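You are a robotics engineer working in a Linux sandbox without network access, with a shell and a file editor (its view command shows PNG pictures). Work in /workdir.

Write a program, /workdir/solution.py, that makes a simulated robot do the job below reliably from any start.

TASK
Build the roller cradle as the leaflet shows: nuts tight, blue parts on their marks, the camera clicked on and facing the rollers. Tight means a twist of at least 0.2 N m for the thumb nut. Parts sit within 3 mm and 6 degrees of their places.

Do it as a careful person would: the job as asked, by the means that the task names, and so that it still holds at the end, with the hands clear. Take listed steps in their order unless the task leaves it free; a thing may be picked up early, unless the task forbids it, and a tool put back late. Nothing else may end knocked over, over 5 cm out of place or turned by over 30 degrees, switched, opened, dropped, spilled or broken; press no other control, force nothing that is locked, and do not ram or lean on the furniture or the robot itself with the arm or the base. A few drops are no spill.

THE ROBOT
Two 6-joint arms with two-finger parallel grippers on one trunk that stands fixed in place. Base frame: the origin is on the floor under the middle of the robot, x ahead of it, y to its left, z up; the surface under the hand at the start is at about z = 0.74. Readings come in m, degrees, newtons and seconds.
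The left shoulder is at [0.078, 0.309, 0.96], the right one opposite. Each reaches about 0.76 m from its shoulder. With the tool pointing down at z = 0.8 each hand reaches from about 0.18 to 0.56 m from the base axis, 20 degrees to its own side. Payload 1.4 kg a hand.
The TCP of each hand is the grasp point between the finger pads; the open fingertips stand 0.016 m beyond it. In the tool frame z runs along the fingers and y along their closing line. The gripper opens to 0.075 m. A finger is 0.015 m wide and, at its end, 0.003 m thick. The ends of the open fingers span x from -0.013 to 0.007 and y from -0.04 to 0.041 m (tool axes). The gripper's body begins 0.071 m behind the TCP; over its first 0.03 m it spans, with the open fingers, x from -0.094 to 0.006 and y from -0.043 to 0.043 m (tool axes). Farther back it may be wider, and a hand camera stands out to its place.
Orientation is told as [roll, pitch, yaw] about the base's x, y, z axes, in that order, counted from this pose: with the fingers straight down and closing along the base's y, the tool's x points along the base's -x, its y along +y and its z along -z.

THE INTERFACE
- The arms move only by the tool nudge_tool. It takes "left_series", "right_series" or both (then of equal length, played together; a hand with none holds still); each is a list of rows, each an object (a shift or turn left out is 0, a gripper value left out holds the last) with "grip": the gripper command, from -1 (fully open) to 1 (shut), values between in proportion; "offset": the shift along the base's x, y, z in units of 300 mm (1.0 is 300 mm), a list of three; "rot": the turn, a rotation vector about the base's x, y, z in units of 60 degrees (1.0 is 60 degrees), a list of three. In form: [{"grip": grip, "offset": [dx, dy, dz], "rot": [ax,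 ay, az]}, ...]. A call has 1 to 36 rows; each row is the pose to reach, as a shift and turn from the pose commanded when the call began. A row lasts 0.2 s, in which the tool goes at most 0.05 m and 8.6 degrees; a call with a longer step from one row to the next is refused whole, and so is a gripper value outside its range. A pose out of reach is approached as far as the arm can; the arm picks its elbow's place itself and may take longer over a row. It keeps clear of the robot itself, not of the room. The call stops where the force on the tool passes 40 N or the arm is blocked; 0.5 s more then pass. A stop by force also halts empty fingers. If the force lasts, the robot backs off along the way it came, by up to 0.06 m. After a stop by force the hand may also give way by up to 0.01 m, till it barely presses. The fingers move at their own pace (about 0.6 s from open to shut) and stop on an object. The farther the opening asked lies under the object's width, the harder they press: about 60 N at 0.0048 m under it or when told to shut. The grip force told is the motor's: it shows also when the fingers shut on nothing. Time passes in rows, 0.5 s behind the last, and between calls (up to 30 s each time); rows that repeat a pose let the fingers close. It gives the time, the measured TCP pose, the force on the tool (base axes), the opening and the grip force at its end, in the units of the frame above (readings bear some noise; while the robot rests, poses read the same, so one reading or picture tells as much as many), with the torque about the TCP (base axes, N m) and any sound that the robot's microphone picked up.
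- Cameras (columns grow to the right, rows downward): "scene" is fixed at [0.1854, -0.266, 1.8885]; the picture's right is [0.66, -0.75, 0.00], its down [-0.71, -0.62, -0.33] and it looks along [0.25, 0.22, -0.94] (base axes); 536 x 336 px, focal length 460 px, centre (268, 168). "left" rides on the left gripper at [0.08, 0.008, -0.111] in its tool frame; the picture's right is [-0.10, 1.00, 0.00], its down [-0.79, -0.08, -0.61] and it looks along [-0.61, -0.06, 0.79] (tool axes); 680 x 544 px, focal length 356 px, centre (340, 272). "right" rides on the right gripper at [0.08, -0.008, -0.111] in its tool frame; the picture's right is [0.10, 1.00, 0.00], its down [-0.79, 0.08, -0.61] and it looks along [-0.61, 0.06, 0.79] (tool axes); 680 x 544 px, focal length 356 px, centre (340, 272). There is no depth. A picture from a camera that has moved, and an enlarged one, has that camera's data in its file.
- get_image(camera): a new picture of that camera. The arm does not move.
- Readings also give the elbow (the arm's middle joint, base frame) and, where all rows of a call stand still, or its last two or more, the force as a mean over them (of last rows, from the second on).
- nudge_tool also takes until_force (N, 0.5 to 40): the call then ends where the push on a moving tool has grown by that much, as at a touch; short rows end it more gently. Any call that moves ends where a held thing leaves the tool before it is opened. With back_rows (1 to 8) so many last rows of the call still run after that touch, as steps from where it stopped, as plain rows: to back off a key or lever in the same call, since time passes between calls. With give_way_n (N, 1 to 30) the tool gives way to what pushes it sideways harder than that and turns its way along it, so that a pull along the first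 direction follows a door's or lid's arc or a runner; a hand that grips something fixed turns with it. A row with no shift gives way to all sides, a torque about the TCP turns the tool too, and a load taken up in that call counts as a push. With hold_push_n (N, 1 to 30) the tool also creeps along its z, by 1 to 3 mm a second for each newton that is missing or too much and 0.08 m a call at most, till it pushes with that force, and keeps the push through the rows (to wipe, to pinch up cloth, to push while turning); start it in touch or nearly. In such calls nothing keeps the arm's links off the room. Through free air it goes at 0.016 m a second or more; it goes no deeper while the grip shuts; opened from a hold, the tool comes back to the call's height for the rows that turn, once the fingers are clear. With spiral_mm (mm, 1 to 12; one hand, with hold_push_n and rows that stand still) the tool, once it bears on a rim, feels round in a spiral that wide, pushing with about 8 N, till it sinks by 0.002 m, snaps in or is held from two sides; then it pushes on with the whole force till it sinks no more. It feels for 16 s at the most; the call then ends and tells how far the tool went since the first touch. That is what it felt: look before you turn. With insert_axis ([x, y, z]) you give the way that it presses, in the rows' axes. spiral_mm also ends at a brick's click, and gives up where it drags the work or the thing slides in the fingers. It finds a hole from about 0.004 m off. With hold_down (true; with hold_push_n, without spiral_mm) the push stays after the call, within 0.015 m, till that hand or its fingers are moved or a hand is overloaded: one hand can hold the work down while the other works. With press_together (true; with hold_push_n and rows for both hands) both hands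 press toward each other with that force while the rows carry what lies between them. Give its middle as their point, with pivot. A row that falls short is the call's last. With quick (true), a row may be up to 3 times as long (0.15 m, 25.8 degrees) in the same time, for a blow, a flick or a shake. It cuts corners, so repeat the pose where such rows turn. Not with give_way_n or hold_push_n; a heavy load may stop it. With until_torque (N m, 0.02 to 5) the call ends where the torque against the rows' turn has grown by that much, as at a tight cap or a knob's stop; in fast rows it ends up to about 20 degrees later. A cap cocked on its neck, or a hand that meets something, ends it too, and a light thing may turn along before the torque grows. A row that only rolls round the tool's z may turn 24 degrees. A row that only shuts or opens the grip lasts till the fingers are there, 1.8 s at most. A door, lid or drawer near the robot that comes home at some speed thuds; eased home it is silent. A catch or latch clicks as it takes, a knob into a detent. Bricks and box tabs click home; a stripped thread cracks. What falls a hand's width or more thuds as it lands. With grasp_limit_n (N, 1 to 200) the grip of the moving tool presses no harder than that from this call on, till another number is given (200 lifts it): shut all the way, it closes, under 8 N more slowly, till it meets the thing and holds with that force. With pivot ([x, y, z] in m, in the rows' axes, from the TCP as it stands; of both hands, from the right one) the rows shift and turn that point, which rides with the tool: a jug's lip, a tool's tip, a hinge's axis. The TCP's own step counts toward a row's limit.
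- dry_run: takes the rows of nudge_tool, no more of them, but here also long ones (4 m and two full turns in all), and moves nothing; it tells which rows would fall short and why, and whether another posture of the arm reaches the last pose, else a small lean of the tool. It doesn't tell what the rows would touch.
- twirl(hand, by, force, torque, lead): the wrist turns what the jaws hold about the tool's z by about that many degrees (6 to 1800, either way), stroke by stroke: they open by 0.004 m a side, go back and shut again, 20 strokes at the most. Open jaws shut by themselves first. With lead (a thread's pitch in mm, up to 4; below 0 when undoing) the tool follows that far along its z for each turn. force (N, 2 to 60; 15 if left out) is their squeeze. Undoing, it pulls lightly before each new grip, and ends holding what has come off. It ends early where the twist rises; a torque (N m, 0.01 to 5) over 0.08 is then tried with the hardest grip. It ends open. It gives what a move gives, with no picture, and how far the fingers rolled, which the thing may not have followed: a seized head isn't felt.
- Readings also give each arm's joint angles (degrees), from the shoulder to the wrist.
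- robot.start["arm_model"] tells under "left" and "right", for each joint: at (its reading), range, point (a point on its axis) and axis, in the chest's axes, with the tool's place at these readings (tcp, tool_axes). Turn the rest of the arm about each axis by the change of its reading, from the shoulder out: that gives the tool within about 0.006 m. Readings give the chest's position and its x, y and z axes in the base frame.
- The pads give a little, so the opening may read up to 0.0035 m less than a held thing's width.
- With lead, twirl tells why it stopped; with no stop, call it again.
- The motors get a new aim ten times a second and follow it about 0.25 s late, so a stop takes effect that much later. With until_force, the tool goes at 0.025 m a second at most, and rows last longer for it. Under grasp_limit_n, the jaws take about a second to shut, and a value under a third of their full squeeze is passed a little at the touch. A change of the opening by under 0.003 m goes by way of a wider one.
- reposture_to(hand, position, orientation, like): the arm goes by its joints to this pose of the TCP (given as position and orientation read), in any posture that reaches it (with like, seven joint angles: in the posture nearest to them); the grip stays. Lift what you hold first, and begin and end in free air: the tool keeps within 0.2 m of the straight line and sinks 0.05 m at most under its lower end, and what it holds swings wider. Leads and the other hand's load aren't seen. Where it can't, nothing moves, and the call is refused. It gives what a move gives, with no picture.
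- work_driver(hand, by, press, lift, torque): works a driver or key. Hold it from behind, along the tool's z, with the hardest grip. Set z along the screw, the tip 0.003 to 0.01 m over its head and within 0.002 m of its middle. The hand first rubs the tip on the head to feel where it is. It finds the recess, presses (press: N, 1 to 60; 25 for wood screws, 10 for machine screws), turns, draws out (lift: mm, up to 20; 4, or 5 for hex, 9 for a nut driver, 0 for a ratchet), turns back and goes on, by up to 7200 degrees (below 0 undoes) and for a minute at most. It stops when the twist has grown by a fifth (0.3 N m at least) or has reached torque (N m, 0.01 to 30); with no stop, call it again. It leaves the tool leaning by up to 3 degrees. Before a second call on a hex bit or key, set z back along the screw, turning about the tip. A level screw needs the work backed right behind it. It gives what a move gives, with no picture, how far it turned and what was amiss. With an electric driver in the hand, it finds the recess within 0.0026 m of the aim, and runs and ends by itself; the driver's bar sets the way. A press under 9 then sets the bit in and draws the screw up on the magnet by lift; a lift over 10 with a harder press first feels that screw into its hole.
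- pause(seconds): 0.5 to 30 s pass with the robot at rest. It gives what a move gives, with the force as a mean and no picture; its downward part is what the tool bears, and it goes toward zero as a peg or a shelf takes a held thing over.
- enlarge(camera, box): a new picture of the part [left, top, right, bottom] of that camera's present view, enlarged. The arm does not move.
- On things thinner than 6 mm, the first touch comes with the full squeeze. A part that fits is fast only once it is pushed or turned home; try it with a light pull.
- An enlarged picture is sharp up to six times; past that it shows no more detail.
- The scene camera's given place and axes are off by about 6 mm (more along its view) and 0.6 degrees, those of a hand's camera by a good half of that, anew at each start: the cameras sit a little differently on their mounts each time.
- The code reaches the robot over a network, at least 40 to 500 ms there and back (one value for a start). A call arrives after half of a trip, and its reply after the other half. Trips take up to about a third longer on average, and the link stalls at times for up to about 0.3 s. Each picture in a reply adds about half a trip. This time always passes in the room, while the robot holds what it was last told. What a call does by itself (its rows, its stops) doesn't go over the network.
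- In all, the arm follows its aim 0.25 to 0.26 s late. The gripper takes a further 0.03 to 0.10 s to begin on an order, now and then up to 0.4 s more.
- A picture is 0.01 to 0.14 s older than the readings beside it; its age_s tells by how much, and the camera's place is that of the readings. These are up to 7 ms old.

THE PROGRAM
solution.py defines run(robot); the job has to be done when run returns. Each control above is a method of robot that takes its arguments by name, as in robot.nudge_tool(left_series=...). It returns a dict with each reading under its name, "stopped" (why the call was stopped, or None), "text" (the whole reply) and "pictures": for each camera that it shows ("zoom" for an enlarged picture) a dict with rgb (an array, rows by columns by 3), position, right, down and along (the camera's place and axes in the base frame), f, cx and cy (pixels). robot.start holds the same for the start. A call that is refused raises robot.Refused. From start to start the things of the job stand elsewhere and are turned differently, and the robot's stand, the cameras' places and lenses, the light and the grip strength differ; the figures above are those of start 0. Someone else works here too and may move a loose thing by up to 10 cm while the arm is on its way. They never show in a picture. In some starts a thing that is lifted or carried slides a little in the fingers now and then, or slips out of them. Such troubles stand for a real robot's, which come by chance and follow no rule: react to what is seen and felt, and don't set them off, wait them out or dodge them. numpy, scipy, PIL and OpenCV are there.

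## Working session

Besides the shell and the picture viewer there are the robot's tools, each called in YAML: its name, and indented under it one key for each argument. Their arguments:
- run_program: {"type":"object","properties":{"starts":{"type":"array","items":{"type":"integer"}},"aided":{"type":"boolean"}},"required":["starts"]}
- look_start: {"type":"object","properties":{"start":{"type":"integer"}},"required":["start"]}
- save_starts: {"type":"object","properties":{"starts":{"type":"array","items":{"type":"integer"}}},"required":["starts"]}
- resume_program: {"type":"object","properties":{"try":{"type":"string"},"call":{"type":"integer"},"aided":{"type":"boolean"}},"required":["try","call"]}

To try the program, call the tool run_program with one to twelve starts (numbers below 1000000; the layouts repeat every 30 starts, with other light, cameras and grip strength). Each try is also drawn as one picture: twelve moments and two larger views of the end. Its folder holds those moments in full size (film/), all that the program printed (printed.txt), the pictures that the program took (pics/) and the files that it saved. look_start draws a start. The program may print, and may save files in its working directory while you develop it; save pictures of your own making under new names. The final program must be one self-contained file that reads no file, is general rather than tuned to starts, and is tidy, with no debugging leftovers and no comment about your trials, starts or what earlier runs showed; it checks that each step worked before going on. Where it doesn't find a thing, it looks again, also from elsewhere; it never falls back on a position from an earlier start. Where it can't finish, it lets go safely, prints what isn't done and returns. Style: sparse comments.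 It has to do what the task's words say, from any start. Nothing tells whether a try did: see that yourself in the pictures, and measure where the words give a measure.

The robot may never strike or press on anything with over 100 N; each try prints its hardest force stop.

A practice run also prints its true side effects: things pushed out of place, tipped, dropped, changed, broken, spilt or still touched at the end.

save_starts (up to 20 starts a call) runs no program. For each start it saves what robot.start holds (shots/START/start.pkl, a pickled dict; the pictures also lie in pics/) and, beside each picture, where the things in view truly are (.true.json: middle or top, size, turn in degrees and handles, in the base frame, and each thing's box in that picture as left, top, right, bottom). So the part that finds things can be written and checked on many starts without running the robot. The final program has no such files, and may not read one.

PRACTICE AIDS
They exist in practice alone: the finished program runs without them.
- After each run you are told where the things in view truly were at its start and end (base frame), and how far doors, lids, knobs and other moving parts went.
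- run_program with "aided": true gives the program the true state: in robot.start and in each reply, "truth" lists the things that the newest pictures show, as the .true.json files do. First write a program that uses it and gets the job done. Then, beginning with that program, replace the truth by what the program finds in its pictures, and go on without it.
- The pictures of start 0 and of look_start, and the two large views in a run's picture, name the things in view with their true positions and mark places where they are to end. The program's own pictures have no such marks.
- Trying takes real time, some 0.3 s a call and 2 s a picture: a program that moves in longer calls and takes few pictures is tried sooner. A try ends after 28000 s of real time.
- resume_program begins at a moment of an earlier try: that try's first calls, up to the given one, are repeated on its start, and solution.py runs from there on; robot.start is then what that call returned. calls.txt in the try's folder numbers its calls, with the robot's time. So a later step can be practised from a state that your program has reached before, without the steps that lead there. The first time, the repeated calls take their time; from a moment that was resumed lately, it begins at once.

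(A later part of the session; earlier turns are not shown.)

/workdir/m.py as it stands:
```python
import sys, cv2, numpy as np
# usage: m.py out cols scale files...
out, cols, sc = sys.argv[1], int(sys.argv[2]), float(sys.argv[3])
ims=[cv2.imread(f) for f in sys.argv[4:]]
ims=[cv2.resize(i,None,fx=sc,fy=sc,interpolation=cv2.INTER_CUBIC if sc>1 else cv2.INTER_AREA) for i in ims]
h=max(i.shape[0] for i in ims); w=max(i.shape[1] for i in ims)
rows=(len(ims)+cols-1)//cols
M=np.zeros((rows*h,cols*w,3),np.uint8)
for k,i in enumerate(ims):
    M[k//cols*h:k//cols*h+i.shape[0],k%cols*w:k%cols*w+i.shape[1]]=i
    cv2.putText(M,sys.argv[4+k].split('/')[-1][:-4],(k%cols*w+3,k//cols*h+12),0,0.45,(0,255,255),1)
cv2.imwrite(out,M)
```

```bash
cd /workdir; cat src/m_job.py
```

```text
# ---------------------------------------------------------------- handling parts

def clearance(thing, tool):
    """How far the tool must rise for its fingertips to be level with the thing's top."""
    return max(apply(thing.T, thing.shape.corners)[:, 2].max() - apply(tool, finger_points(0))[:, 2].min(), 0)


class Hands(Eyes):
    def find_again(self, arm, view, thing, least):
        score = self.see(arm, view, [thing], least)
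        if score is not None and score < least:
            self.world.refute(thing)
            self.lost, self.recent = thing.centre, [(view, self.robot_bodies(arm))]
            raise Trouble(f'the {thing.kind.name} is not where it was')

    def tell_legs(self, arm, view, bracket):
        """A bracket's legs differ only in where their holes are."""
        shape, blockers = bracket.shape, self.blockers(arm, bracket)
        this, other = (best_fit(view, [(shape, T)], [(loose_freedom(shape, T, 2, False), [0])], blockers)
                       for T in (bracket.T, bracket.T @ OTHER_LEG))
        if other.support[0] > this.support[0] + 0.05:
            bracket.T = other.poses()[0]
            raise Trouble('the bracket lies the other way round')

    def take_hold(self, thing, carry):
        arm, kind, world = carry.arm, thing.kind, self.world

        def grasp():
            return kind.nearest_twin(thing.T, carry.start) @ carry.approach

        height, planned, self.recent = clearance(thing, grasp()), strain(arm, grasp()[None]), []
        self.travel(arm, arm.above(grasp(), height + 0.025), carry.opening)
        view = self.look(arm)
        self.find_again(arm, view, thing, 0.5)
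        self.review(arm, view, [t for t in world.loose if 0 < norm(t.centre - thing.centre) < 0.15])
        if not Relief(world.bodies(thing)).admits(shifted(grasp(), EZ * 0.003)[None], carry.opening - MM)[0]:
            raise Trouble(f'something stands too near the {kind.name}')
        if strain(arm, grasp()[None]) > planned + 2.5:
            raise Trouble(f'the {kind.name} needs another grasp')
        arm.glide([arm.above(grasp(), height + 0.005)])
        slack = np.clip((carry.opening - carry.width) / MM / 8, 0.6, 2)
        arm.settle(arm.cal.tool(arm.above(grasp(), height + 0.003)), (slack, slack, 2.5, 1.5, 1.5, 1.5))
        arm.glide([arm.above(grasp(), h) for h in np.linspace(height, 0.002, int(height / 0.008) + 2)[1:]])
        view = self.look(arm, thing.centre, 1.5)
        self.find_again(arm, view, thing, 0.4)
        if kind is BRACKET:
            self.tell_legs(arm, view, thing)
        arm.settle(grasp())
        before = inv(arm.tool) @ kind.nearest_twin(thing.T, carry.start)
        arm.grip(0)
        if not -4.5 * MM < arm.gap - carry.width < 2 * MM or arm.gap < 2 * MM:
            arm.grip(carry.opening)
            raise Trouble(f'the {kind.name} is not gripped')
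        offset = difference(before @ carry.approach, np.eye(4)) * (1, 0, 1, 0, 1, 0)
        arm.held, arm.hold, arm.width = thing, moved(np.eye(4), offset) @ inv(carry.grasp), carry.width

    def pick(self, thing, carry):
        self.take_hold(thing, carry)
        arm, kind = carry.arm, thing.kind
        low = arm.tool[2, 3]
        arm.rise(0.032 if kind is RAIL else 0.04)
        if arm.tool[2, 3] < low + 0.018:
            self.let_go(arm, carry.opening)
            raise Trouble(f'the {kind.name} is stuck')
        self.look(arm, apply(arm.carried, thing.shape.centre), 1 if kind is RAIL else 1.8)

    def press(self, arm, T, force):
        """Lowers the held thing toward T and gives how far it stays above that."""
        path = arm.line(T @ inv(arm.hold), 3)
        arm.move(arm.led(path) + [arm.pushing(path[-1], force, arm.hold[:3, 3])] * 2)
        return (arm.carried - T)[2, 3]

    def let_go(self, arm, opening):
        thing = arm.held
        thing.T, arm.held = arm.carried, None
        arm.move([arm.q])
        arm.grip(opening)
        arm.rise(clearance(thing, arm.tool) + 0.02, step=8)

    def bring(self, arm, stance, height):
        """Carries the held thing over a stance, which is planned anew if the thing has slid in the fingers."""
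        for _ in range(3):
            hold, (T, tool, opening) = arm.hold, stance().chosen(0, 0)
            self.travel(arm, arm.above(tool, height + 0.025))
            self.look(arm)
            if (np.abs(difference(arm.hold, hold)) < 3.5 * UNITS).all():
                break
        arm.glide([arm.above(T @ inv(arm.hold), height + h * MM) for h in (20, 12, 5, 0)])
        return T, opening

    def set_down(self, arm, wish=None):
        """Puts the held thing on the table, in the pose wished for if the hold allows that."""
        thing, kind, relief = arm.held, arm.held.kind, Relief(self.world.bodies(arm.held))

        def stance():
            stances = [] if wish is None else [Stance([arm], kind, wish, relief, grasps=arm.grasps)]
            for rests in (kind.rests, [shifted(kind.lying(-arm.carried[2, :3]), EZ * 0.006)]):
                if all(np.isinf(s.costs.min()) for s in stances):
                    stances = stopovers(self.world, [arm], kind, relief, rests, arm.grasps)
            best = min(stances, key=lambda s: s.costs.min() + 9 * (s.T[2, 2] < 0.9), default=None)
            if best is None or np.isinf(best.costs.min()):
                raise Trouble(f'there is no free place for the {kind.name}')
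            return best

        T, opening = self.bring(arm, stance, 0.015)
        arm.glide(arm.line(shifted(T, EZ * 0.007) @ inv(arm.hold), 6))
        self.press(arm, shifted(T, -EZ * MM), -EZ * 2)
        self.let_go(arm, opening)
        thing.T, thing.level, thing.doubt = T, True, 3.0
        self.find_again(arm, self.look(arm), thing, 0.5)

    def align(self, arm, goal, height, zoom=1.8, limits=(0.5, 0.5, 1.3, 1, 1, 0.7)):
        """Holds the thing so far above its goal, by sight."""
        for k in range(5):
            self.look(arm, apply(goal(), EZ * (height + 0.01)), zoom)
            T, point = shifted(goal(), EZ * height) @ inv(arm.hold), arm.hold[:3, 3]
            miss = np.abs(arm.miss(T, point, limits)[0])
            if miss.max() < 1.4:
                return
            if k and (miss * limits)[:3].max() > 9:
                self.lost = goal()[:3, 3]
                raise Trouble(f'something is in the way of the {arm.held.kind.name}')
            arm.settle(T, limits, point)
            limits = np.multiply(limits, (1.05, 1.05, 1.1, 1.3, 1.3, 1.15))

    def insert(self, arm, place, goal, rest):
        """Brings the held thing down, past each rim in turn, till it is `rest` above its goal."""
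        def height():
            return (arm.carried - goal())[2, 3]

        def lower(level):
            if height() > level + 0.008:
                arm.glide(arm.line(shifted(goal(), EZ * (level + 0.005)) @ inv(arm.hold), 3))
            T = shifted(goal(), EZ * level)
            arm.settle(T @ inv(arm.hold), (0.6, 0.6, 1.2, 2, 2, 1.3), arm.hold[:3, 3], 4)
            if height() > level + 0.002:
                self.press(arm, T, -EZ * 1.5)
            return height() < max(level + 0.002, min(place.entries[-1] - 0.004, 0.005))

        for _ in range(6):
            self.align(arm, goal, place.entries[0] + 0.003)
            down = all(lower(level) for level in [*(place.entries - 0.004), rest])
            if arm.clicked or down and norm((arm.carried - goal())[:2, 3]) < 0.004:
                return
            arm.rise(max(place.entries[0] + 0.004 - height(), 0.003))
        raise Trouble(f'the {place.kind.name} does not go in')

    def insert_rail(self, arm, place, goal):
        """The rail is tipped so that one edge dips between the brackets, laid against them and righted."""
        def tipped(angle, way):
            return turned(goal(), goal()[:3, 0] * -way * angle * DEG, apply(goal(), EY * way * 10 * MM))

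        top = place.entries[0]
        strains = {way: strain(arm, (shifted(tipped(14, way), EZ * top) @ inv(arm.hold))[None])[0] for way in (1, -1)}
        ways = [way for way in sorted(strains, key=strains.get) if strains[way] <= min(strains.values()) + 1]
        for way in (ways * 5)[:5]:
            side = goal()[:3, 1] * way
            self.align(arm, lambda: shifted(tipped(14, way), -side * 0.003), top + 0.004,
                       zoom=1, limits=(0.8, 0.8, 1.5, 0.4, 1, 0.4))
            for angle, depth, back, push in ((14, 5, 3, 0), (14, 8, 0, 3), (7, 14, 0, 2), (0, 20, 0, 0)):
                T = shifted(tipped(angle, way), EZ * (top - depth * MM) - side * back * MM)
                self.press(arm, T, side * push - EZ * angle / 5)
            self.look(arm)
            if (arm.carried - goal())[2, 3] < top - 0.012 and self.lay_rail(arm, place, goal):
                return
            arm.rise(top + 0.012 - (arm.carried - goal())[2, 3])
        raise Trouble('the rail does not go in')

    def lay_rail(self, arm, place, goal):
        """Its ends are out of sight; one that comes down on its pin shows in the rail's slope."""
        for _ in range(8):
            self.align(arm, goal, place.entries[1] + 0.004, 1, (2, 0.6, 2, 0.8, 4, 2))
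            if self.press(arm, goal(), -EZ * 5) < 0.002:
                return True
            self.look(arm)
            arm.hold = arm.hold @ pose(EX * np.sign(arm.carried[2, 0]) * 0.002)

    def click(self, arm, goal):
        for force in (1, 2, 3, 4.5, 6, 9, 13, 18):
            if not arm.clicked:
                arm.move([arm.pushing(arm.joints(goal() @ inv(arm.hold)), -EZ * force, arm.hold[:3, 3])] * 2)
        arm.move([arm.q])
        if not arm.clicked:
            raise Trouble('the camera does not click')

    def slide_to(self, arm, mark):
        self.align(arm, lambda: arm.held.kind.nearest_twin(mark, arm.carried), 0.5 * MM, 1.5, (0.8, 0.5, 1, 1, 1, 1.5))

    def stroke(self, arm, seat, grasp, angles, heights, force=0, **options):
        """Turns the hand about the stud, easing in and out, from the first angle and height to the last."""
        def path(rows):
            shares = (1 - np.cos(np.linspace(0, math.pi, rows + 1))) / 2
            a, h = (np.interp(shares, np.linspace(0, 1, len(v)), v) for v in (angles, heights))
            return [arm.joints(shifted(turned(seat, -EZ * a[k]), EZ * h[k]) @ grasp) for k in range(rows + 1)]

        way = path(int(12 * np.abs(np.diff(path(12), axis=0) / PACE).max()) + 2)[1:]
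        return arm.send([arm.pushing(q, EZ * force) for q in arm.led(way)] + [way[-1]], **options)

    def start_nut(self, arm, seat):
        arm.grip(LIGHT_GRIP)
        self.stroke(arm, seat, inv(arm.hold), (0, 70 * DEG), (THREAD, THREAD - 70 * DEG * LEAD), -3)
        self.let_go(arm, WIDE_GRIP)

    def screw(self, nut, seat):
        arm, grasp, seat, span = plan_strokes(self.arms, Relief(self.world.bodies(nut)), seat)
        nut.T, nut.level, nut.doubt = shifted(seat, EZ * (nut.T - seat)[2, 3]), False, 1.5
        self.travel(arm, arm.above(nut.T @ grasp, 0.02), WIDE_GRIP)
        self.run_down(arm, nut, seat, grasp, span)
        begin, span = easiest_stretch(arm, seat, grasp, span)
        self.turn_open(arm, seat, grasp, (0, begin))
        self.tighten(arm, nut, turned(seat, -EZ * begin), grasp, span)
        arm.held, arm.hold = nut, inv(arm.tool) @ seat
        self.let_go(arm, WIDE_GRIP)
        return arm

    def straddle(self, arm, tool):
        if not arm.settle(tool, (2, 2, 1.6, 2, 2, 5)):
            raise Trouble('the fingers do not get to the thumb nut')

    def turn_open(self, arm, seat, grasp, angles, height=0):
        arm.grip(WIDE_GRIP)
        self.stroke(arm, seat, grasp, angles, height + np.array([2, 5, 5, 4, 0.5]) * MM, quick=True)

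    def run_down(self, arm, nut, seat, grasp, span):
        """Stroke by stroke, with a grip that slips before the thread suffers."""
        seated = False
        for k in range(int(1.5 * THREAD / LEAD / span) + 4):
            if k % 3 == 0 or seated:
                self.find_again(arm, self.look(arm, nut.centre, 1.8), nut, 0.45)
            height = max((nut.T - seat)[2, 3], 0)
            self.straddle(arm, shifted(seat, EZ * height) @ grasp)
            if seated and height < 0.8 * MM:
                return
            arm.grip(LIGHT_GRIP)
            pace = {'quick': True} if height > span * LEAD + 0.5 * MM else {'until_torque': 0.1}
            stopped = self.stroke(arm, seat, grasp, (0, span), (height, max(height - span * LEAD, 0)), **pace)
            seated = stopped or height < span * LEAD
            angle = (heading(seat[:, 0]) - heading((arm.tool @ inv(grasp))[:, 0]) + 1) % math.tau - 1
            height = max(height - angle * LEAD, 0)
            nut.T = shifted(seat, EZ * height)
            self.turn_open(arm, seat, grasp, (min(angle, span), 0), height)
        raise Trouble('the thumb nut does not run down')

    def tighten(self, arm, nut, seat, grasp, span):
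        """Step by step with the hardest grip, till the joints' lag and the torque reading both show the twist."""
        for _ in range(int(450 * DEG / span) + 1):
            self.find_again(arm, self.look(arm, nut.centre, 1.8), nut, 0.45)
            self.straddle(arm, seat @ grasp)
            arm.grip(0)
            angle = twist = 0
            while angle < span:
                angle = min(angle + (10 if twist < TIGHT / 2 else 4) * DEG, span)
                arm.move([arm.joints(turned(seat, -EZ * angle) @ grasp)] * 2)
                twist = arm.twist(apply(seat @ grasp, TIP))
                if twist > TIGHT and arm.torque[2] > 0.6 * TIGHT:
                    return
            arm.move([arm.q])
            self.turn_open(arm, seat, grasp, (span, 0))
        raise Trouble('the thumb nut does not get tight')


# ---------------------------------------------------------------- the job

PATIENCE = 12


class Job(Hands):
    def __init__(self, robot):
        super().__init__(robot)
        self.steps = leaflet_steps()

    @property
    def places(self):
        return [place for step in self.steps for place in step]

    def loose_at(self, place):
        goal = place.goal(self.plate)
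        near = [t for t in self.world.loose if t.kind is place.kind and norm((t.T - goal)[:3, 3]) < 0.011]
        return next((t for t in near if t.kind.angle(t.T, goal) < 15 * DEG), None)

    def choose(self, places):
        """The loose thing that suits the first of these places best, with the others in mind."""
        world, kind = self.world, places[0].kind
        things = [t for t in world.loose if t.kind is kind]
        if not things:
            raise Trouble(f'no loose {kind.name} is found')
        sources = [Stance(self.arms, kind, t.T, Relief(world.bodies(t))).costs for t in things]
        relief = Relief(world.bodies(*things))
        goals = [p.goal(self.plate) for p in places if p.kind is kind][:len(things)]
        targets = [Stance(self.arms, kind, goal, relief).costs for goal in goals]
        costs = np.array([[min((s + t).min(), min(s.min(), 20) + min(t.min(), 20) + 2 * REGRASP) for s in sources]
                          for t in targets])
        costs[0] *= 1.1
        order = min(itertools.permutations(range(len(things))), key=lambda p: sum(c[i] for c, i in zip(costs, p)))
        return things[order[0]]

    def obstacle(self, thing, place):
        """A loose part that is in the way of taking the thing to its place."""
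        world, goal = self.world, place.goal(self.plate)
        loose = [t for t in world.loose if t is not thing and t.kind is not ROLLER]
        for other in loose:
            if not Relief([other.body]).spares(goal[None], thing.shape.skin[0], 8, -2)[0]:
                return other

        def cost(*gone):
            relief = Relief(world.bodies(thing, *gone))
            return (min(source_stance(self.arms, thing, relief).costs.min(), LAST_RESORT)
                    + min(target_stance(self.arms, place, goal, relief).costs.min(), LAST_RESORT))

        near = [t for t in loose if min(norm(t.centre - p) for p in (thing.centre, goal[:3, 3])) < 0.2 + t.shape.radius]
        if near and cost() > cost(*near) + 6:
            return min(near, key=lambda t: cost(t) - cost(*[o for o in near if o is not t]))

    def seat(self, arm, place):
        thing, kind, relief = arm.held, place.kind, Relief(self.world.bodies(arm.held))

        def stance():
            for slack in (0, 1.5 * MM, 3 * MM):
                found = target_stance([arm], place, shifted(place.goal(self.plate), EZ * slack), relief, arm.grasps)
                if np.isfinite(found.costs.min()):
                    return found
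            raise Trouble(f'the {kind.name} sits badly in the fingers')

        def goal():
            return kind.nearest_twin(place.goal(self.plate), end)

        end, opening = self.bring(arm, stance, place.entries[0] + 0.012)
        arm.clicked = False
        if kind is RAIL:
            self.insert_rail(arm, place, goal)
        else:
            self.insert(arm, place, goal, {NUT: THREAD, CAMERA: 0.002}.get(kind, 0))
        if kind is BRACKET:
            self.press(arm, goal(), goal()[:3, 1] * 2 - EZ * 1.5)
        if kind is CAMERA:
            self.click(arm, goal)
            place.base.thing.doubt = 1.5
        place.tried = True
        if kind is NUT:
            return self.start_nut(arm, goal())
        self.leave(arm, place, opening)
        self.accept(arm, thing, place)

    def leave(self, arm, place, opening):
        """Lets go; what rides on the rail is first slid to its mark."""
        try:
            if place.kind in (SADDLE, STOP, POST, CAMERA):
                self.slide_to(arm, place.mark(self.plate))
        finally:
            self.let_go(arm, opening)

    def accept(self, arm, thing, place):
        thing.T, thing.level, thing.doubt = place.kind.nearest_twin(place.goal(self.plate), thing.T), False, 1.5
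        self.find_again(arm, self.look(arm, thing.centre, 1 if place.kind is RAIL else 1.6), thing, 0.45)
        if not place.holds(thing, self.plate):
            raise Trouble(f'the {place.kind.name} is not in its place')
        place.fill(thing)

    def astray(self, place):
        offset = abs((inv(place.mark(self.plate)) @ place.thing.T)[0, 3])
        return place.kind.colour == BLUE and offset > min(1.3 + 0.2 * place.slides, 2.5) * MM

    def true_up(self, place):
        """Slides a blue part along the rail to its mark; the post goes by the camera once that is on."""
        place.slides += 1
        handle = next((p for p in self.places if p.base is place and p.kind is CAMERA and p.thing), place)
        stance = Stance(self.arms, handle.kind, handle.thing.T, Relief(self.world.bodies(handle.thing)))
        carry = Carry(self.arms, stance, stance)
        if np.isinf(carry.cost):
            raise Trouble(f'no grasp reaches the {handle.kind.name}')
        self.take_hold(handle.thing, carry)
        self.leave(carry.arm, handle, carry.opening)
        self.accept(carry.arm, place.thing, place)

    def recover(self):
        """Frees the hands and looks for what was lost."""
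        world = self.world
        for arm in self.arms:
            if arm.held and not arm.holding:
                self.lost = arm.carried[:3, 3] * FLAT + EZ * PLATE_TOP
                world.things.remove(arm.held)
                arm.held = None
            if arm.tool[2, 3] < TABLE_Z + 0.15:
                arm.rise(0.05)
            if arm.held:
                thing = arm.held
                self.set_down(arm)
                world.things.remove(thing)
                self.lost = thing.centre
        for place in self.places:
            if place.thing not in world.things:
                place.thing = None
        self.inspect([p for p in self.places if p.tried and not p.thing])
        if self.lost is not None:
            lost, self.lost = self.lost, None
            self.hunt(lost)
        if world.lacking(PARTS):
            self.overview()
        self.search(PARTS)

    def inspect(self, places):
        """Looks from up to three sides whether these places have their parts, and how those stand."""
        world, seen, missed = self.world, set(), []
        for aside, roll, doubt in ((0, 0, 2), (-70, -50, 4), (70, 50, 4)):
            view = point = None
            for place in sorted(places, key=lambda p: (round(p.mark(self.plate)[1, 3], 2), -p.mark(self.plate)[2, 3])):
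                goal = place.goal(self.plate)
                if not view or norm(goal[:2, 3] - point[:2]) > 0.07:
                    point = apply(goal, place.kind.shape.centre)
                    arm = self.look_at(point + self.plate.T[:3, 0] * aside * MM, 0.25, roll)
                    view = arm and self.look(arm)
                thing = place.thing or self.loose_at(place) or Thing(place.kind, goal)
                thing.level, thing.doubt = thing.built and thing not in [*seen, *missed], doubt
                score = view and self.see(arm, view, [thing])
                if score is None:
                    continue
                (seen.add if score > 0.5 else missed.append)(thing)
                if score > 0.5 and place.holds(thing, self.plate):
                    world.things += [thing] * (thing not in world.things)
                    places.remove(place)
                    if place.kind is not NUT:
                        place.fill(thing)
        for place in places:
            if place.thing in seen:
                place.thing.built, place.thing = False, None
            elif missed.count(place.thing) > 1:
                world.things.remove(place.thing)
                place.thing = None
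            elif place.thing:
                place.fill(place.thing)

    def advance(self, places):
        """Does one move toward filling the first of these places."""
        place, goal = places[0], places[0].goal(self.plate)
        nut = place.kind is NUT and self.loose_at(place)
        if nut:
            return self.accept(self.screw(nut, goal), nut, place)
        thing = self.choose(places)
        obstacle = self.obstacle(thing, place)
        carry = plan_carry(self.world, self.arms, *([obstacle] if obstacle else [thing, place, goal]))
        if carry is None:
            self.world.refute(obstacle or thing)
            self.lost = (obstacle or thing).centre
            raise Trouble(f'no grasp reaches the {(obstacle or thing).kind.name}')
        self.pick(obstacle or thing, carry)
        if carry.end is goal:
            self.seat(carry.arm, place)
        else:
            self.set_down(carry.arm, carry.end)

    def next_move(self):
        """Gives True once there is nothing left to do."""
        for place in self.places:
            if place.thing and place.kind.colour != BLUE:
                place.thing.T = place.kind.nearest_twin(place.goal(self.plate), place.thing.T)
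        astray = [p for p in self.places if p.thing and self.astray(p)]
        unfinished = next(filter(None, ([p for p in step if not p.thing] for step in self.steps)), [])
        if astray and not any(p.base is astray[0] for p in unfinished):
            self.true_up(astray[0])
        elif unfinished:
            self.advance(unfinished)
        else:
            self.inspect([p for p in self.places if p.kind in RIDERS])
            return all(p.thing and not self.astray(p) for p in self.places)

    def assemble(self):
        patience, most, troubled = PATIENCE, 0, False
        while patience:
            try:
                if troubled or self.lost is not None and self.world.lacking(PARTS):
                    self.recover()
                troubled = False
                if not self.surveyed:
                    self.survey()
                if self.next_move():
                    return
            except (Trouble, self.robot.Refused, ValueError, cv2.error) as trouble:
                print(f'Trying again: {trouble}.')
                troubled = self.plate is not None
            built = sum(bool(p.thing) for p in self.places)
            patience, most = PATIENCE if built > most else patience - 1, max(built, most)

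    def withdraw(self):
        """Empties the hands, takes them clear and tells what is not done."""
        for arm in self.arms * 3:
            try:
                if arm.held:
                    self.set_down(arm)
                if arm.tool[2, 3] < TABLE_Z + 0.15:
                    arm.rise(0.05)
                self.park(arm)
            except (Trouble, self.robot.Refused):
                arm.held = arm.held if arm.holding else None
        undone = [p.kind.name for p in self.places if not p.thing or self.astray(p)]
        print('Not in place: ' + ', '.join(undone) + '.' if undone else 'The cradle is built.')


def run(robot):
    job = Job(robot)
    try:
        job.assemble()
    finally:
        job.withdraw()
```

```bash
cd /workdir; ls runs/041_start241/o | awk -F_ '$1>=520 && $1<=560' | tr '\n' ' '; python3 m.py v/a.png 3 1 runs/041_start241/o/0531_nut.jpg runs/041_start241/o/0535_nut.jpg runs/041_start241/o/0542_nut.jpg runs/041_start241/o/0544_nut.jpg runs/041_start241/o/0552_nut.jpg runs/041_start241/o/0552_plate.jpg; cat src/l_eyes.py
```

```text
0520_nut.jpg 0524_nut.jpg 0531_nut.jpg 0533_nut.jpg 0533_plate.jpg 0535_nut.jpg 0535_plate.jpg 0542_nut.jpg 0542_plate.jpg 0544_nut.jpg 0544_plate.jpg 0546_nut.jpg 0546_plate.jpg 0552_nut.jpg 0552_plate.jpg 0559_nut.jpg 0559_plate.jpg 

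# ---------------------------------------------------------------- looking

class Eyes:
    """Keeps the world and the arms' calibration in step with the pictures."""

    def __init__(self, robot):
        self.robot, self.world = robot, World()
        self.arms = [Arm(robot, 'left'), Arm(robot, 'right')]
        self.plate, self.surveyed, self.recent, self.lost = None, False, [], None

    def travel(self, arm, q, opening=None):
        for other in self.arms:
            if other is not arm and q is not arm.home:
                self.park(other)
        if arm.parked:
            arm.anchor()
        way = plan_way(arm, Relief(self.world.bodies(arm.held)), q, opening)
        arm.glide(np.vstack([arm.eased(a, b) for a, b in zip(way, way[1:])]), opening)

    def park(self, arm):
        if not arm.parked:
            self.travel(arm, arm.home)

    def scene_view(self):
        """The scene camera's picture, pieced together from enlargements."""
        view = View(self.robot.get_image(camera='scene')['pictures']['scene'])
        size = np.array(view.rgb.shape[1::-1])
        k = int(np.clip(math.ceil(1000 * norm(view.T[:3, 3] - (0.5, 0, TABLE_Z)) / view.f), 2, 4))
        table = view.project(GRID[16:310:7, 30:-50:9]).reshape(-1, 2)
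        tiles, counts = np.unique(table * k // size, axis=0, return_counts=True)
        view.rgb = cv2.resize(view.rgb, None, fx=k, fy=k, interpolation=cv2.INTER_CUBIC)
        for tile in tiles[(counts > 8) & (tiles >= 0).all(1) & (tiles < k).all(1)].astype(int):
            left, top, right, bottom = box = np.concatenate([tile * size, (tile + 1) * size])
            sharp = np.asarray(self.robot.enlarge(camera='scene', box=(box / k).tolist())['pictures']['zoom']['rgb'])
            coarse = view.rgb[top:bottom, left:right]
            coarse[:] = np.minimum(cv2.resize(sharp, size) * coarse.mean((0, 1)) / sharp.mean((0, 1)), 255)
        view.f, view.c = view.f * k, (view.c + 0.5) * k - 0.5
        return view

    def robot_bodies(self, looking=None):
        bodies = [body for arm in self.arms if arm is not looking for body in arm.bodies()]
        if looking:
            bodies += finger_bodies(looking.tool, looking.gap) + [(PALM, looking.tool), (DECK, looking.cal.base)]
        return bodies

    def blockers(self, arm, *but):
        if arm.held:
            arm.held.T = arm.carried
        others = [t.body for t in self.world.things if t not in but and t.kind not in (PLATE, BOARD)]
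        return self.robot_bodies(arm) + others

    def see_fingers(self, arm, view):
        cal, tool = arm.cal, arm.tool
        H = np.eye(cal.x.size)[6 * cal.CAMERA:6 * cal.CAMERA + 6]
        B = -lever(-view.T[:3, 3]) @ np.kron(np.eye(2), tool[:3, :3]) @ cal.doubt(H)
        freedoms = [(B, (0, 1)), (freedom(tool[:3, 3], 0.5, 0.3), (0, 1))]
        fit = Fit(view, finger_bodies(tool, arm.gap), freedoms, [(PALM, tool)])
        if fit.search().refine().support.min() > 0.4:
            cal.learn(H, fit.x[:6], fit.cov[:6, :6])
            view.T = arm.tool @ cal.mount

    def see(self, arm, view, things, least=0.5):
        """Fits the things and the camera's pose together; gives the first one's score, or None if it is hidden."""
        first, blockers = things[0], self.blockers(arm, *things)
        bodies = [(t.shape, self.world.settled(t)) for t in things]
        if colour_match(view, *bodies[0], blockers)[1] < (0.08 if first is self.plate else 0.2):
            return None
        freedoms = [(loose_freedom(*bodies[k], t.doubt, t.level), [k]) for k, t in enumerate(things) if t.doubt]
        freedoms += [(slide(self.plate.T[:3, 0] * 2.5), [k])
                     for k, t in enumerate(things) if t.built and t.kind in RIDERS]
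        H = arm.cal.sensitivity(*arm.state)
        freedoms.append((-lever(-arm.tool[:3, 3]) @ arm.cal.doubt(H), range(len(things))))
        fit = best_fit(view, bodies, freedoms, blockers)
        score = fit.support[0] * ramp(colour_match(view, first.shape, fit.poses()[0], blockers)[0], 0.2, 0.55)
        if score > least:
            arm.cal.learn(H, fit.x[-6:], fit.cov[-6:, -6:])
            before, view.T = view.T, arm.tool @ arm.cal.mount
            for thing, T, support in zip(things, fit.poses(), fit.support):
                if thing.doubt and support > least:
                    thing.T = view.T @ inv(before) @ T
        return score

    def see_hold(self, arm, view):
        """Finds how the held thing sits in the fingers."""
        tool, thing, blockers = arm.tool, arm.held, self.blockers(arm, arm.held)
        if not arm.holding:
            raise Trouble(f'the {thing.kind.name} has slipped')
        fits, sinking = [], unit(tool[:3, 1] * tool[2, 1] - EZ) * MM
        for k, drop in ((1, 0), (3, 0), (3, 8), (3, 16), (3, 24), (3, 32)):
            B = freedom(apply(tool, PAD), np.array([1.5 * k, 0.6, 1.5 * k]), np.array([1.2, 3.5 * k, 1.2]), tool)
            fits.append(best_fit(view, [(thing.shape, shifted(arm.carried, sinking * drop))], [(B, [0])], blockers))
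            most = max(f.seen[0] for f in fits) + 1
            merits = [f.support[0] * (f.seen[0] / most) ** 0.25 - 0.02 * n for n, f in enumerate(fits)]
            if merits[-1] > 0.7 + 0.06 * (k > 1):
                break
        fit = fits[np.argmax(merits)]
        if fit.support[0] < 0.4:
            raise Trouble(f'the {thing.kind.name} is not seen in the fingers')
        arm.hold = inv(tool) @ thing.kind.nearest_twin(fit.poses()[0], arm.carried)

    def look(self, arm, point=None, zoom=1):
        view = arm.picture(point, zoom)
        built = [t for t in self.world.things if t.built and t is not arm.held and view.shows(t.centre)
                 and (t.kind not in RIDERS or norm(t.centre - view.T[:3, 3]) < 0.25)]
        self.see(arm, view, [self.plate] + built)
        for thing in built:
            if thing.kind.colour == BLUE:
                self.see(arm, view, [thing], 0.7)
        if arm.held:
            self.see_hold(arm, view)
        return view

    def review(self, arm, view, things):
        """Corrects these things by the picture, and forgets those that are not there."""
        for thing in things:
            near = norm(thing.centre - view.T[:3, 3]) < 0.42
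            if near and colour_match(view, *thing.body, self.blockers(arm, thing))[1] > 0.5:
                score = self.see(arm, view, [thing], 0.6) or 0
                if score > 0.6:
                    thing.doubt = min(thing.doubt, 3)
                elif score < 0.4 and thing.kind in PARTS:
                    self.world.things.remove(thing)
                    self.lost = thing.centre

    def scan(self, arm, view):
        """Goes over all that a hand's picture shows."""
        world = self.world
        self.review(arm, view, [t for t in world.things if not t.built and t.kind not in (PLATE, LEAFLET)])
        finder = Finder(world, view, self.robot_bodies(arm), self.recent)
        self.recent = self.recent[-2:] + [(view, finder.robot)]
        finder.find([BOARD], 0.08, 0.012, 0.55, 2)
        finder.find_parts(0.62)
        finder.find_on_plate()
        world.unchecked *= 1 - sample(finder.unexplained, view.project(GRID)) * view.shows(GRID, 50) * (
            np.linalg.norm(GRID - view.T[:3, 3], axis=-1) < 0.42)

    def look_at(self, point, distance, roll=0):
        """Brings the nearer hand's camera over the point; gives that arm, or None."""
        for arm in sorted(self.arms, key=lambda a: norm(point - ARM_BASE[a.side]) + 0.1 * norm(point - a.tool[:3, 3])):
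            q = plan_view(arm, Relief(self.world.bodies()), point, distance, roll)
            if q is not None:
                self.travel(arm, q, OPEN)
                return arm

    def scan_at(self, point, distance=0.28):
        arm = self.look_at(point, distance)
        if arm:
            self.scan(arm, self.look(arm))
        self.world.unchecked[np.linalg.norm((GRID - point) * FLAT, axis=-1) < 0.06] = 0

    def hunt(self, point):
        """Looks at a place from several sides, as long as parts lack."""
        for aside in ((0, 0, 0), (0, 0.1, 0), (0, -0.1, 0), (-0.08, 0, 0)):
            self.scan_at(point + aside, 0.26)
            rough = any(t.doubt > 3 for t in self.world.things if norm(t.centre - point) < 0.05)
            if not rough and not self.world.lacking(PARTS):
                break

    def calibrate(self, arm):
        for x, distance, roll in ((60, 0.3, 0), (0, 0.26, 70), (110, 0.24, -70), (60, 0.22, 20)):
            point = apply(self.plate.T, -EX * arm.sign * x * MM)
            q = plan_view(arm, Relief(self.world.bodies()), point, distance, roll * arm.sign)
            if q is not None:
                self.travel(arm, q, 0.05)
                view = arm.picture()
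                self.see_fingers(arm, view)
                seen = (self.see(arm, view, [self.plate]) or 0) > 0.5
                if seen and self.lettering(view, 1) > 3 * self.lettering(view, -1) + 0.01:
                    self.plate.T = self.plate.T @ PLATE.twins[1]
                if roll == 20:
                    self.scan(arm, view)

    def lettering(self, view, side):
        """How much print runs along that side of the plate; the names of its marks belong on the -y side."""
        band = np.array(list(itertools.product(range(-160, 160), side * np.arange(49, 59), [0])))
        band = apply(self.plate.T, band * MM)
        ink = cv2.morphologyEx(view.tones[..., 2], cv2.MORPH_TOPHAT, np.ones((5, 5)))
        return (sample(ink, view.project(band)) * view.shows(band)).mean()

    def find_plate(self, view):
        world = self.world
        Finder(world, view, self.robot_bodies()).find_furniture()
        Finder(world, view, []).find_furniture()
        for arm in self.arms:
            if world.lacking([PLATE, LEAFLET]):
                self.travel(arm, LOOKOUT * (-arm.sign, 1, 1, 1, 1, 1), OPEN)
                Finder(world, arm.picture(), self.robot_bodies(arm)).find_furniture()
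                self.park(arm)
        if world.lacking([PLATE]):
            raise Trouble('the plate is not found')
        self.plate = world.all(PLATE)[0]
        T = PLATE.nearest_twin(self.plate.T, standing(0, 0, 0, -math.pi / 2))
        self.plate.T, self.plate.doubt = standing(*T[:2, 3], PLATE_TOP, heading(T[:, 0])), 0

    def overview(self):
        for arm in self.arms:
            self.park(arm)
        world, view = self.world, self.scene_view()
        if self.plate is None:
            self.find_plate(view)
        for thing in [t for t in world.loose if bare_at(view, t)]:
            world.things.remove(thing)
        finder = Finder(world, view, self.robot_bodies())
        finder.find_parts(Finder.GOOD)
        finder.find_parts()
        strange = Finder(world, view, []).unexplained * (1 - view.colours[..., WOOD])
        world.unchecked = cv2.erode(np.where(view.shows(GRID), sample(strange, view.project(GRID)), 1), None)

    def search(self, kinds):
        """Looks closely at what is only roughly known and, while one of these kinds lacks, at what is not yet seen."""
        world, tried = self.world, []
        likely = (REACH < 0.77) & (GRID[..., 0] > 0.19) & (np.abs(GRID[..., 1]) < 0.62)
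        for _ in range(24):
            hand = max(self.arms, key=lambda a: norm(a.q - a.home)).tool[:3, 3]
            rough = [t for t in world.things if t.doubt > 3 and t.kind is not LEAFLET and t not in tried]
            low = Relief(world.bodies()).under(GRID, 4) < PLATE_TOP + MM
            unseen = world.unchecked * likely * (0.3 + world.table) * low
            unseen = cv2.GaussianBlur(unseen, (0, 0), 12)
            if rough:
                tried.append(min(rough, key=lambda t: norm(t.centre - hand)))
                self.scan_at(np.mean([t.centre for t in rough if norm(t.centre - tried[-1].centre) < 0.17], axis=0))
                if tried[-1].doubt > 3 and tried[-1].kind in PARTS:
                    world.things = [t for t in world.things if t is not tried[-1]]
                    self.hunt(tried[-1].centre)
            elif world.lacking(kinds) and unseen.max() > 0.02:
                self.scan_at(GRID[np.unravel_index(unseen.argmax(), unseen.shape)])
            else:
                return

    def survey(self):
        self.overview()
        for arm in self.arms:
            self.calibrate(arm)
        self.surveyed = True
        self.search(PARTS)
```

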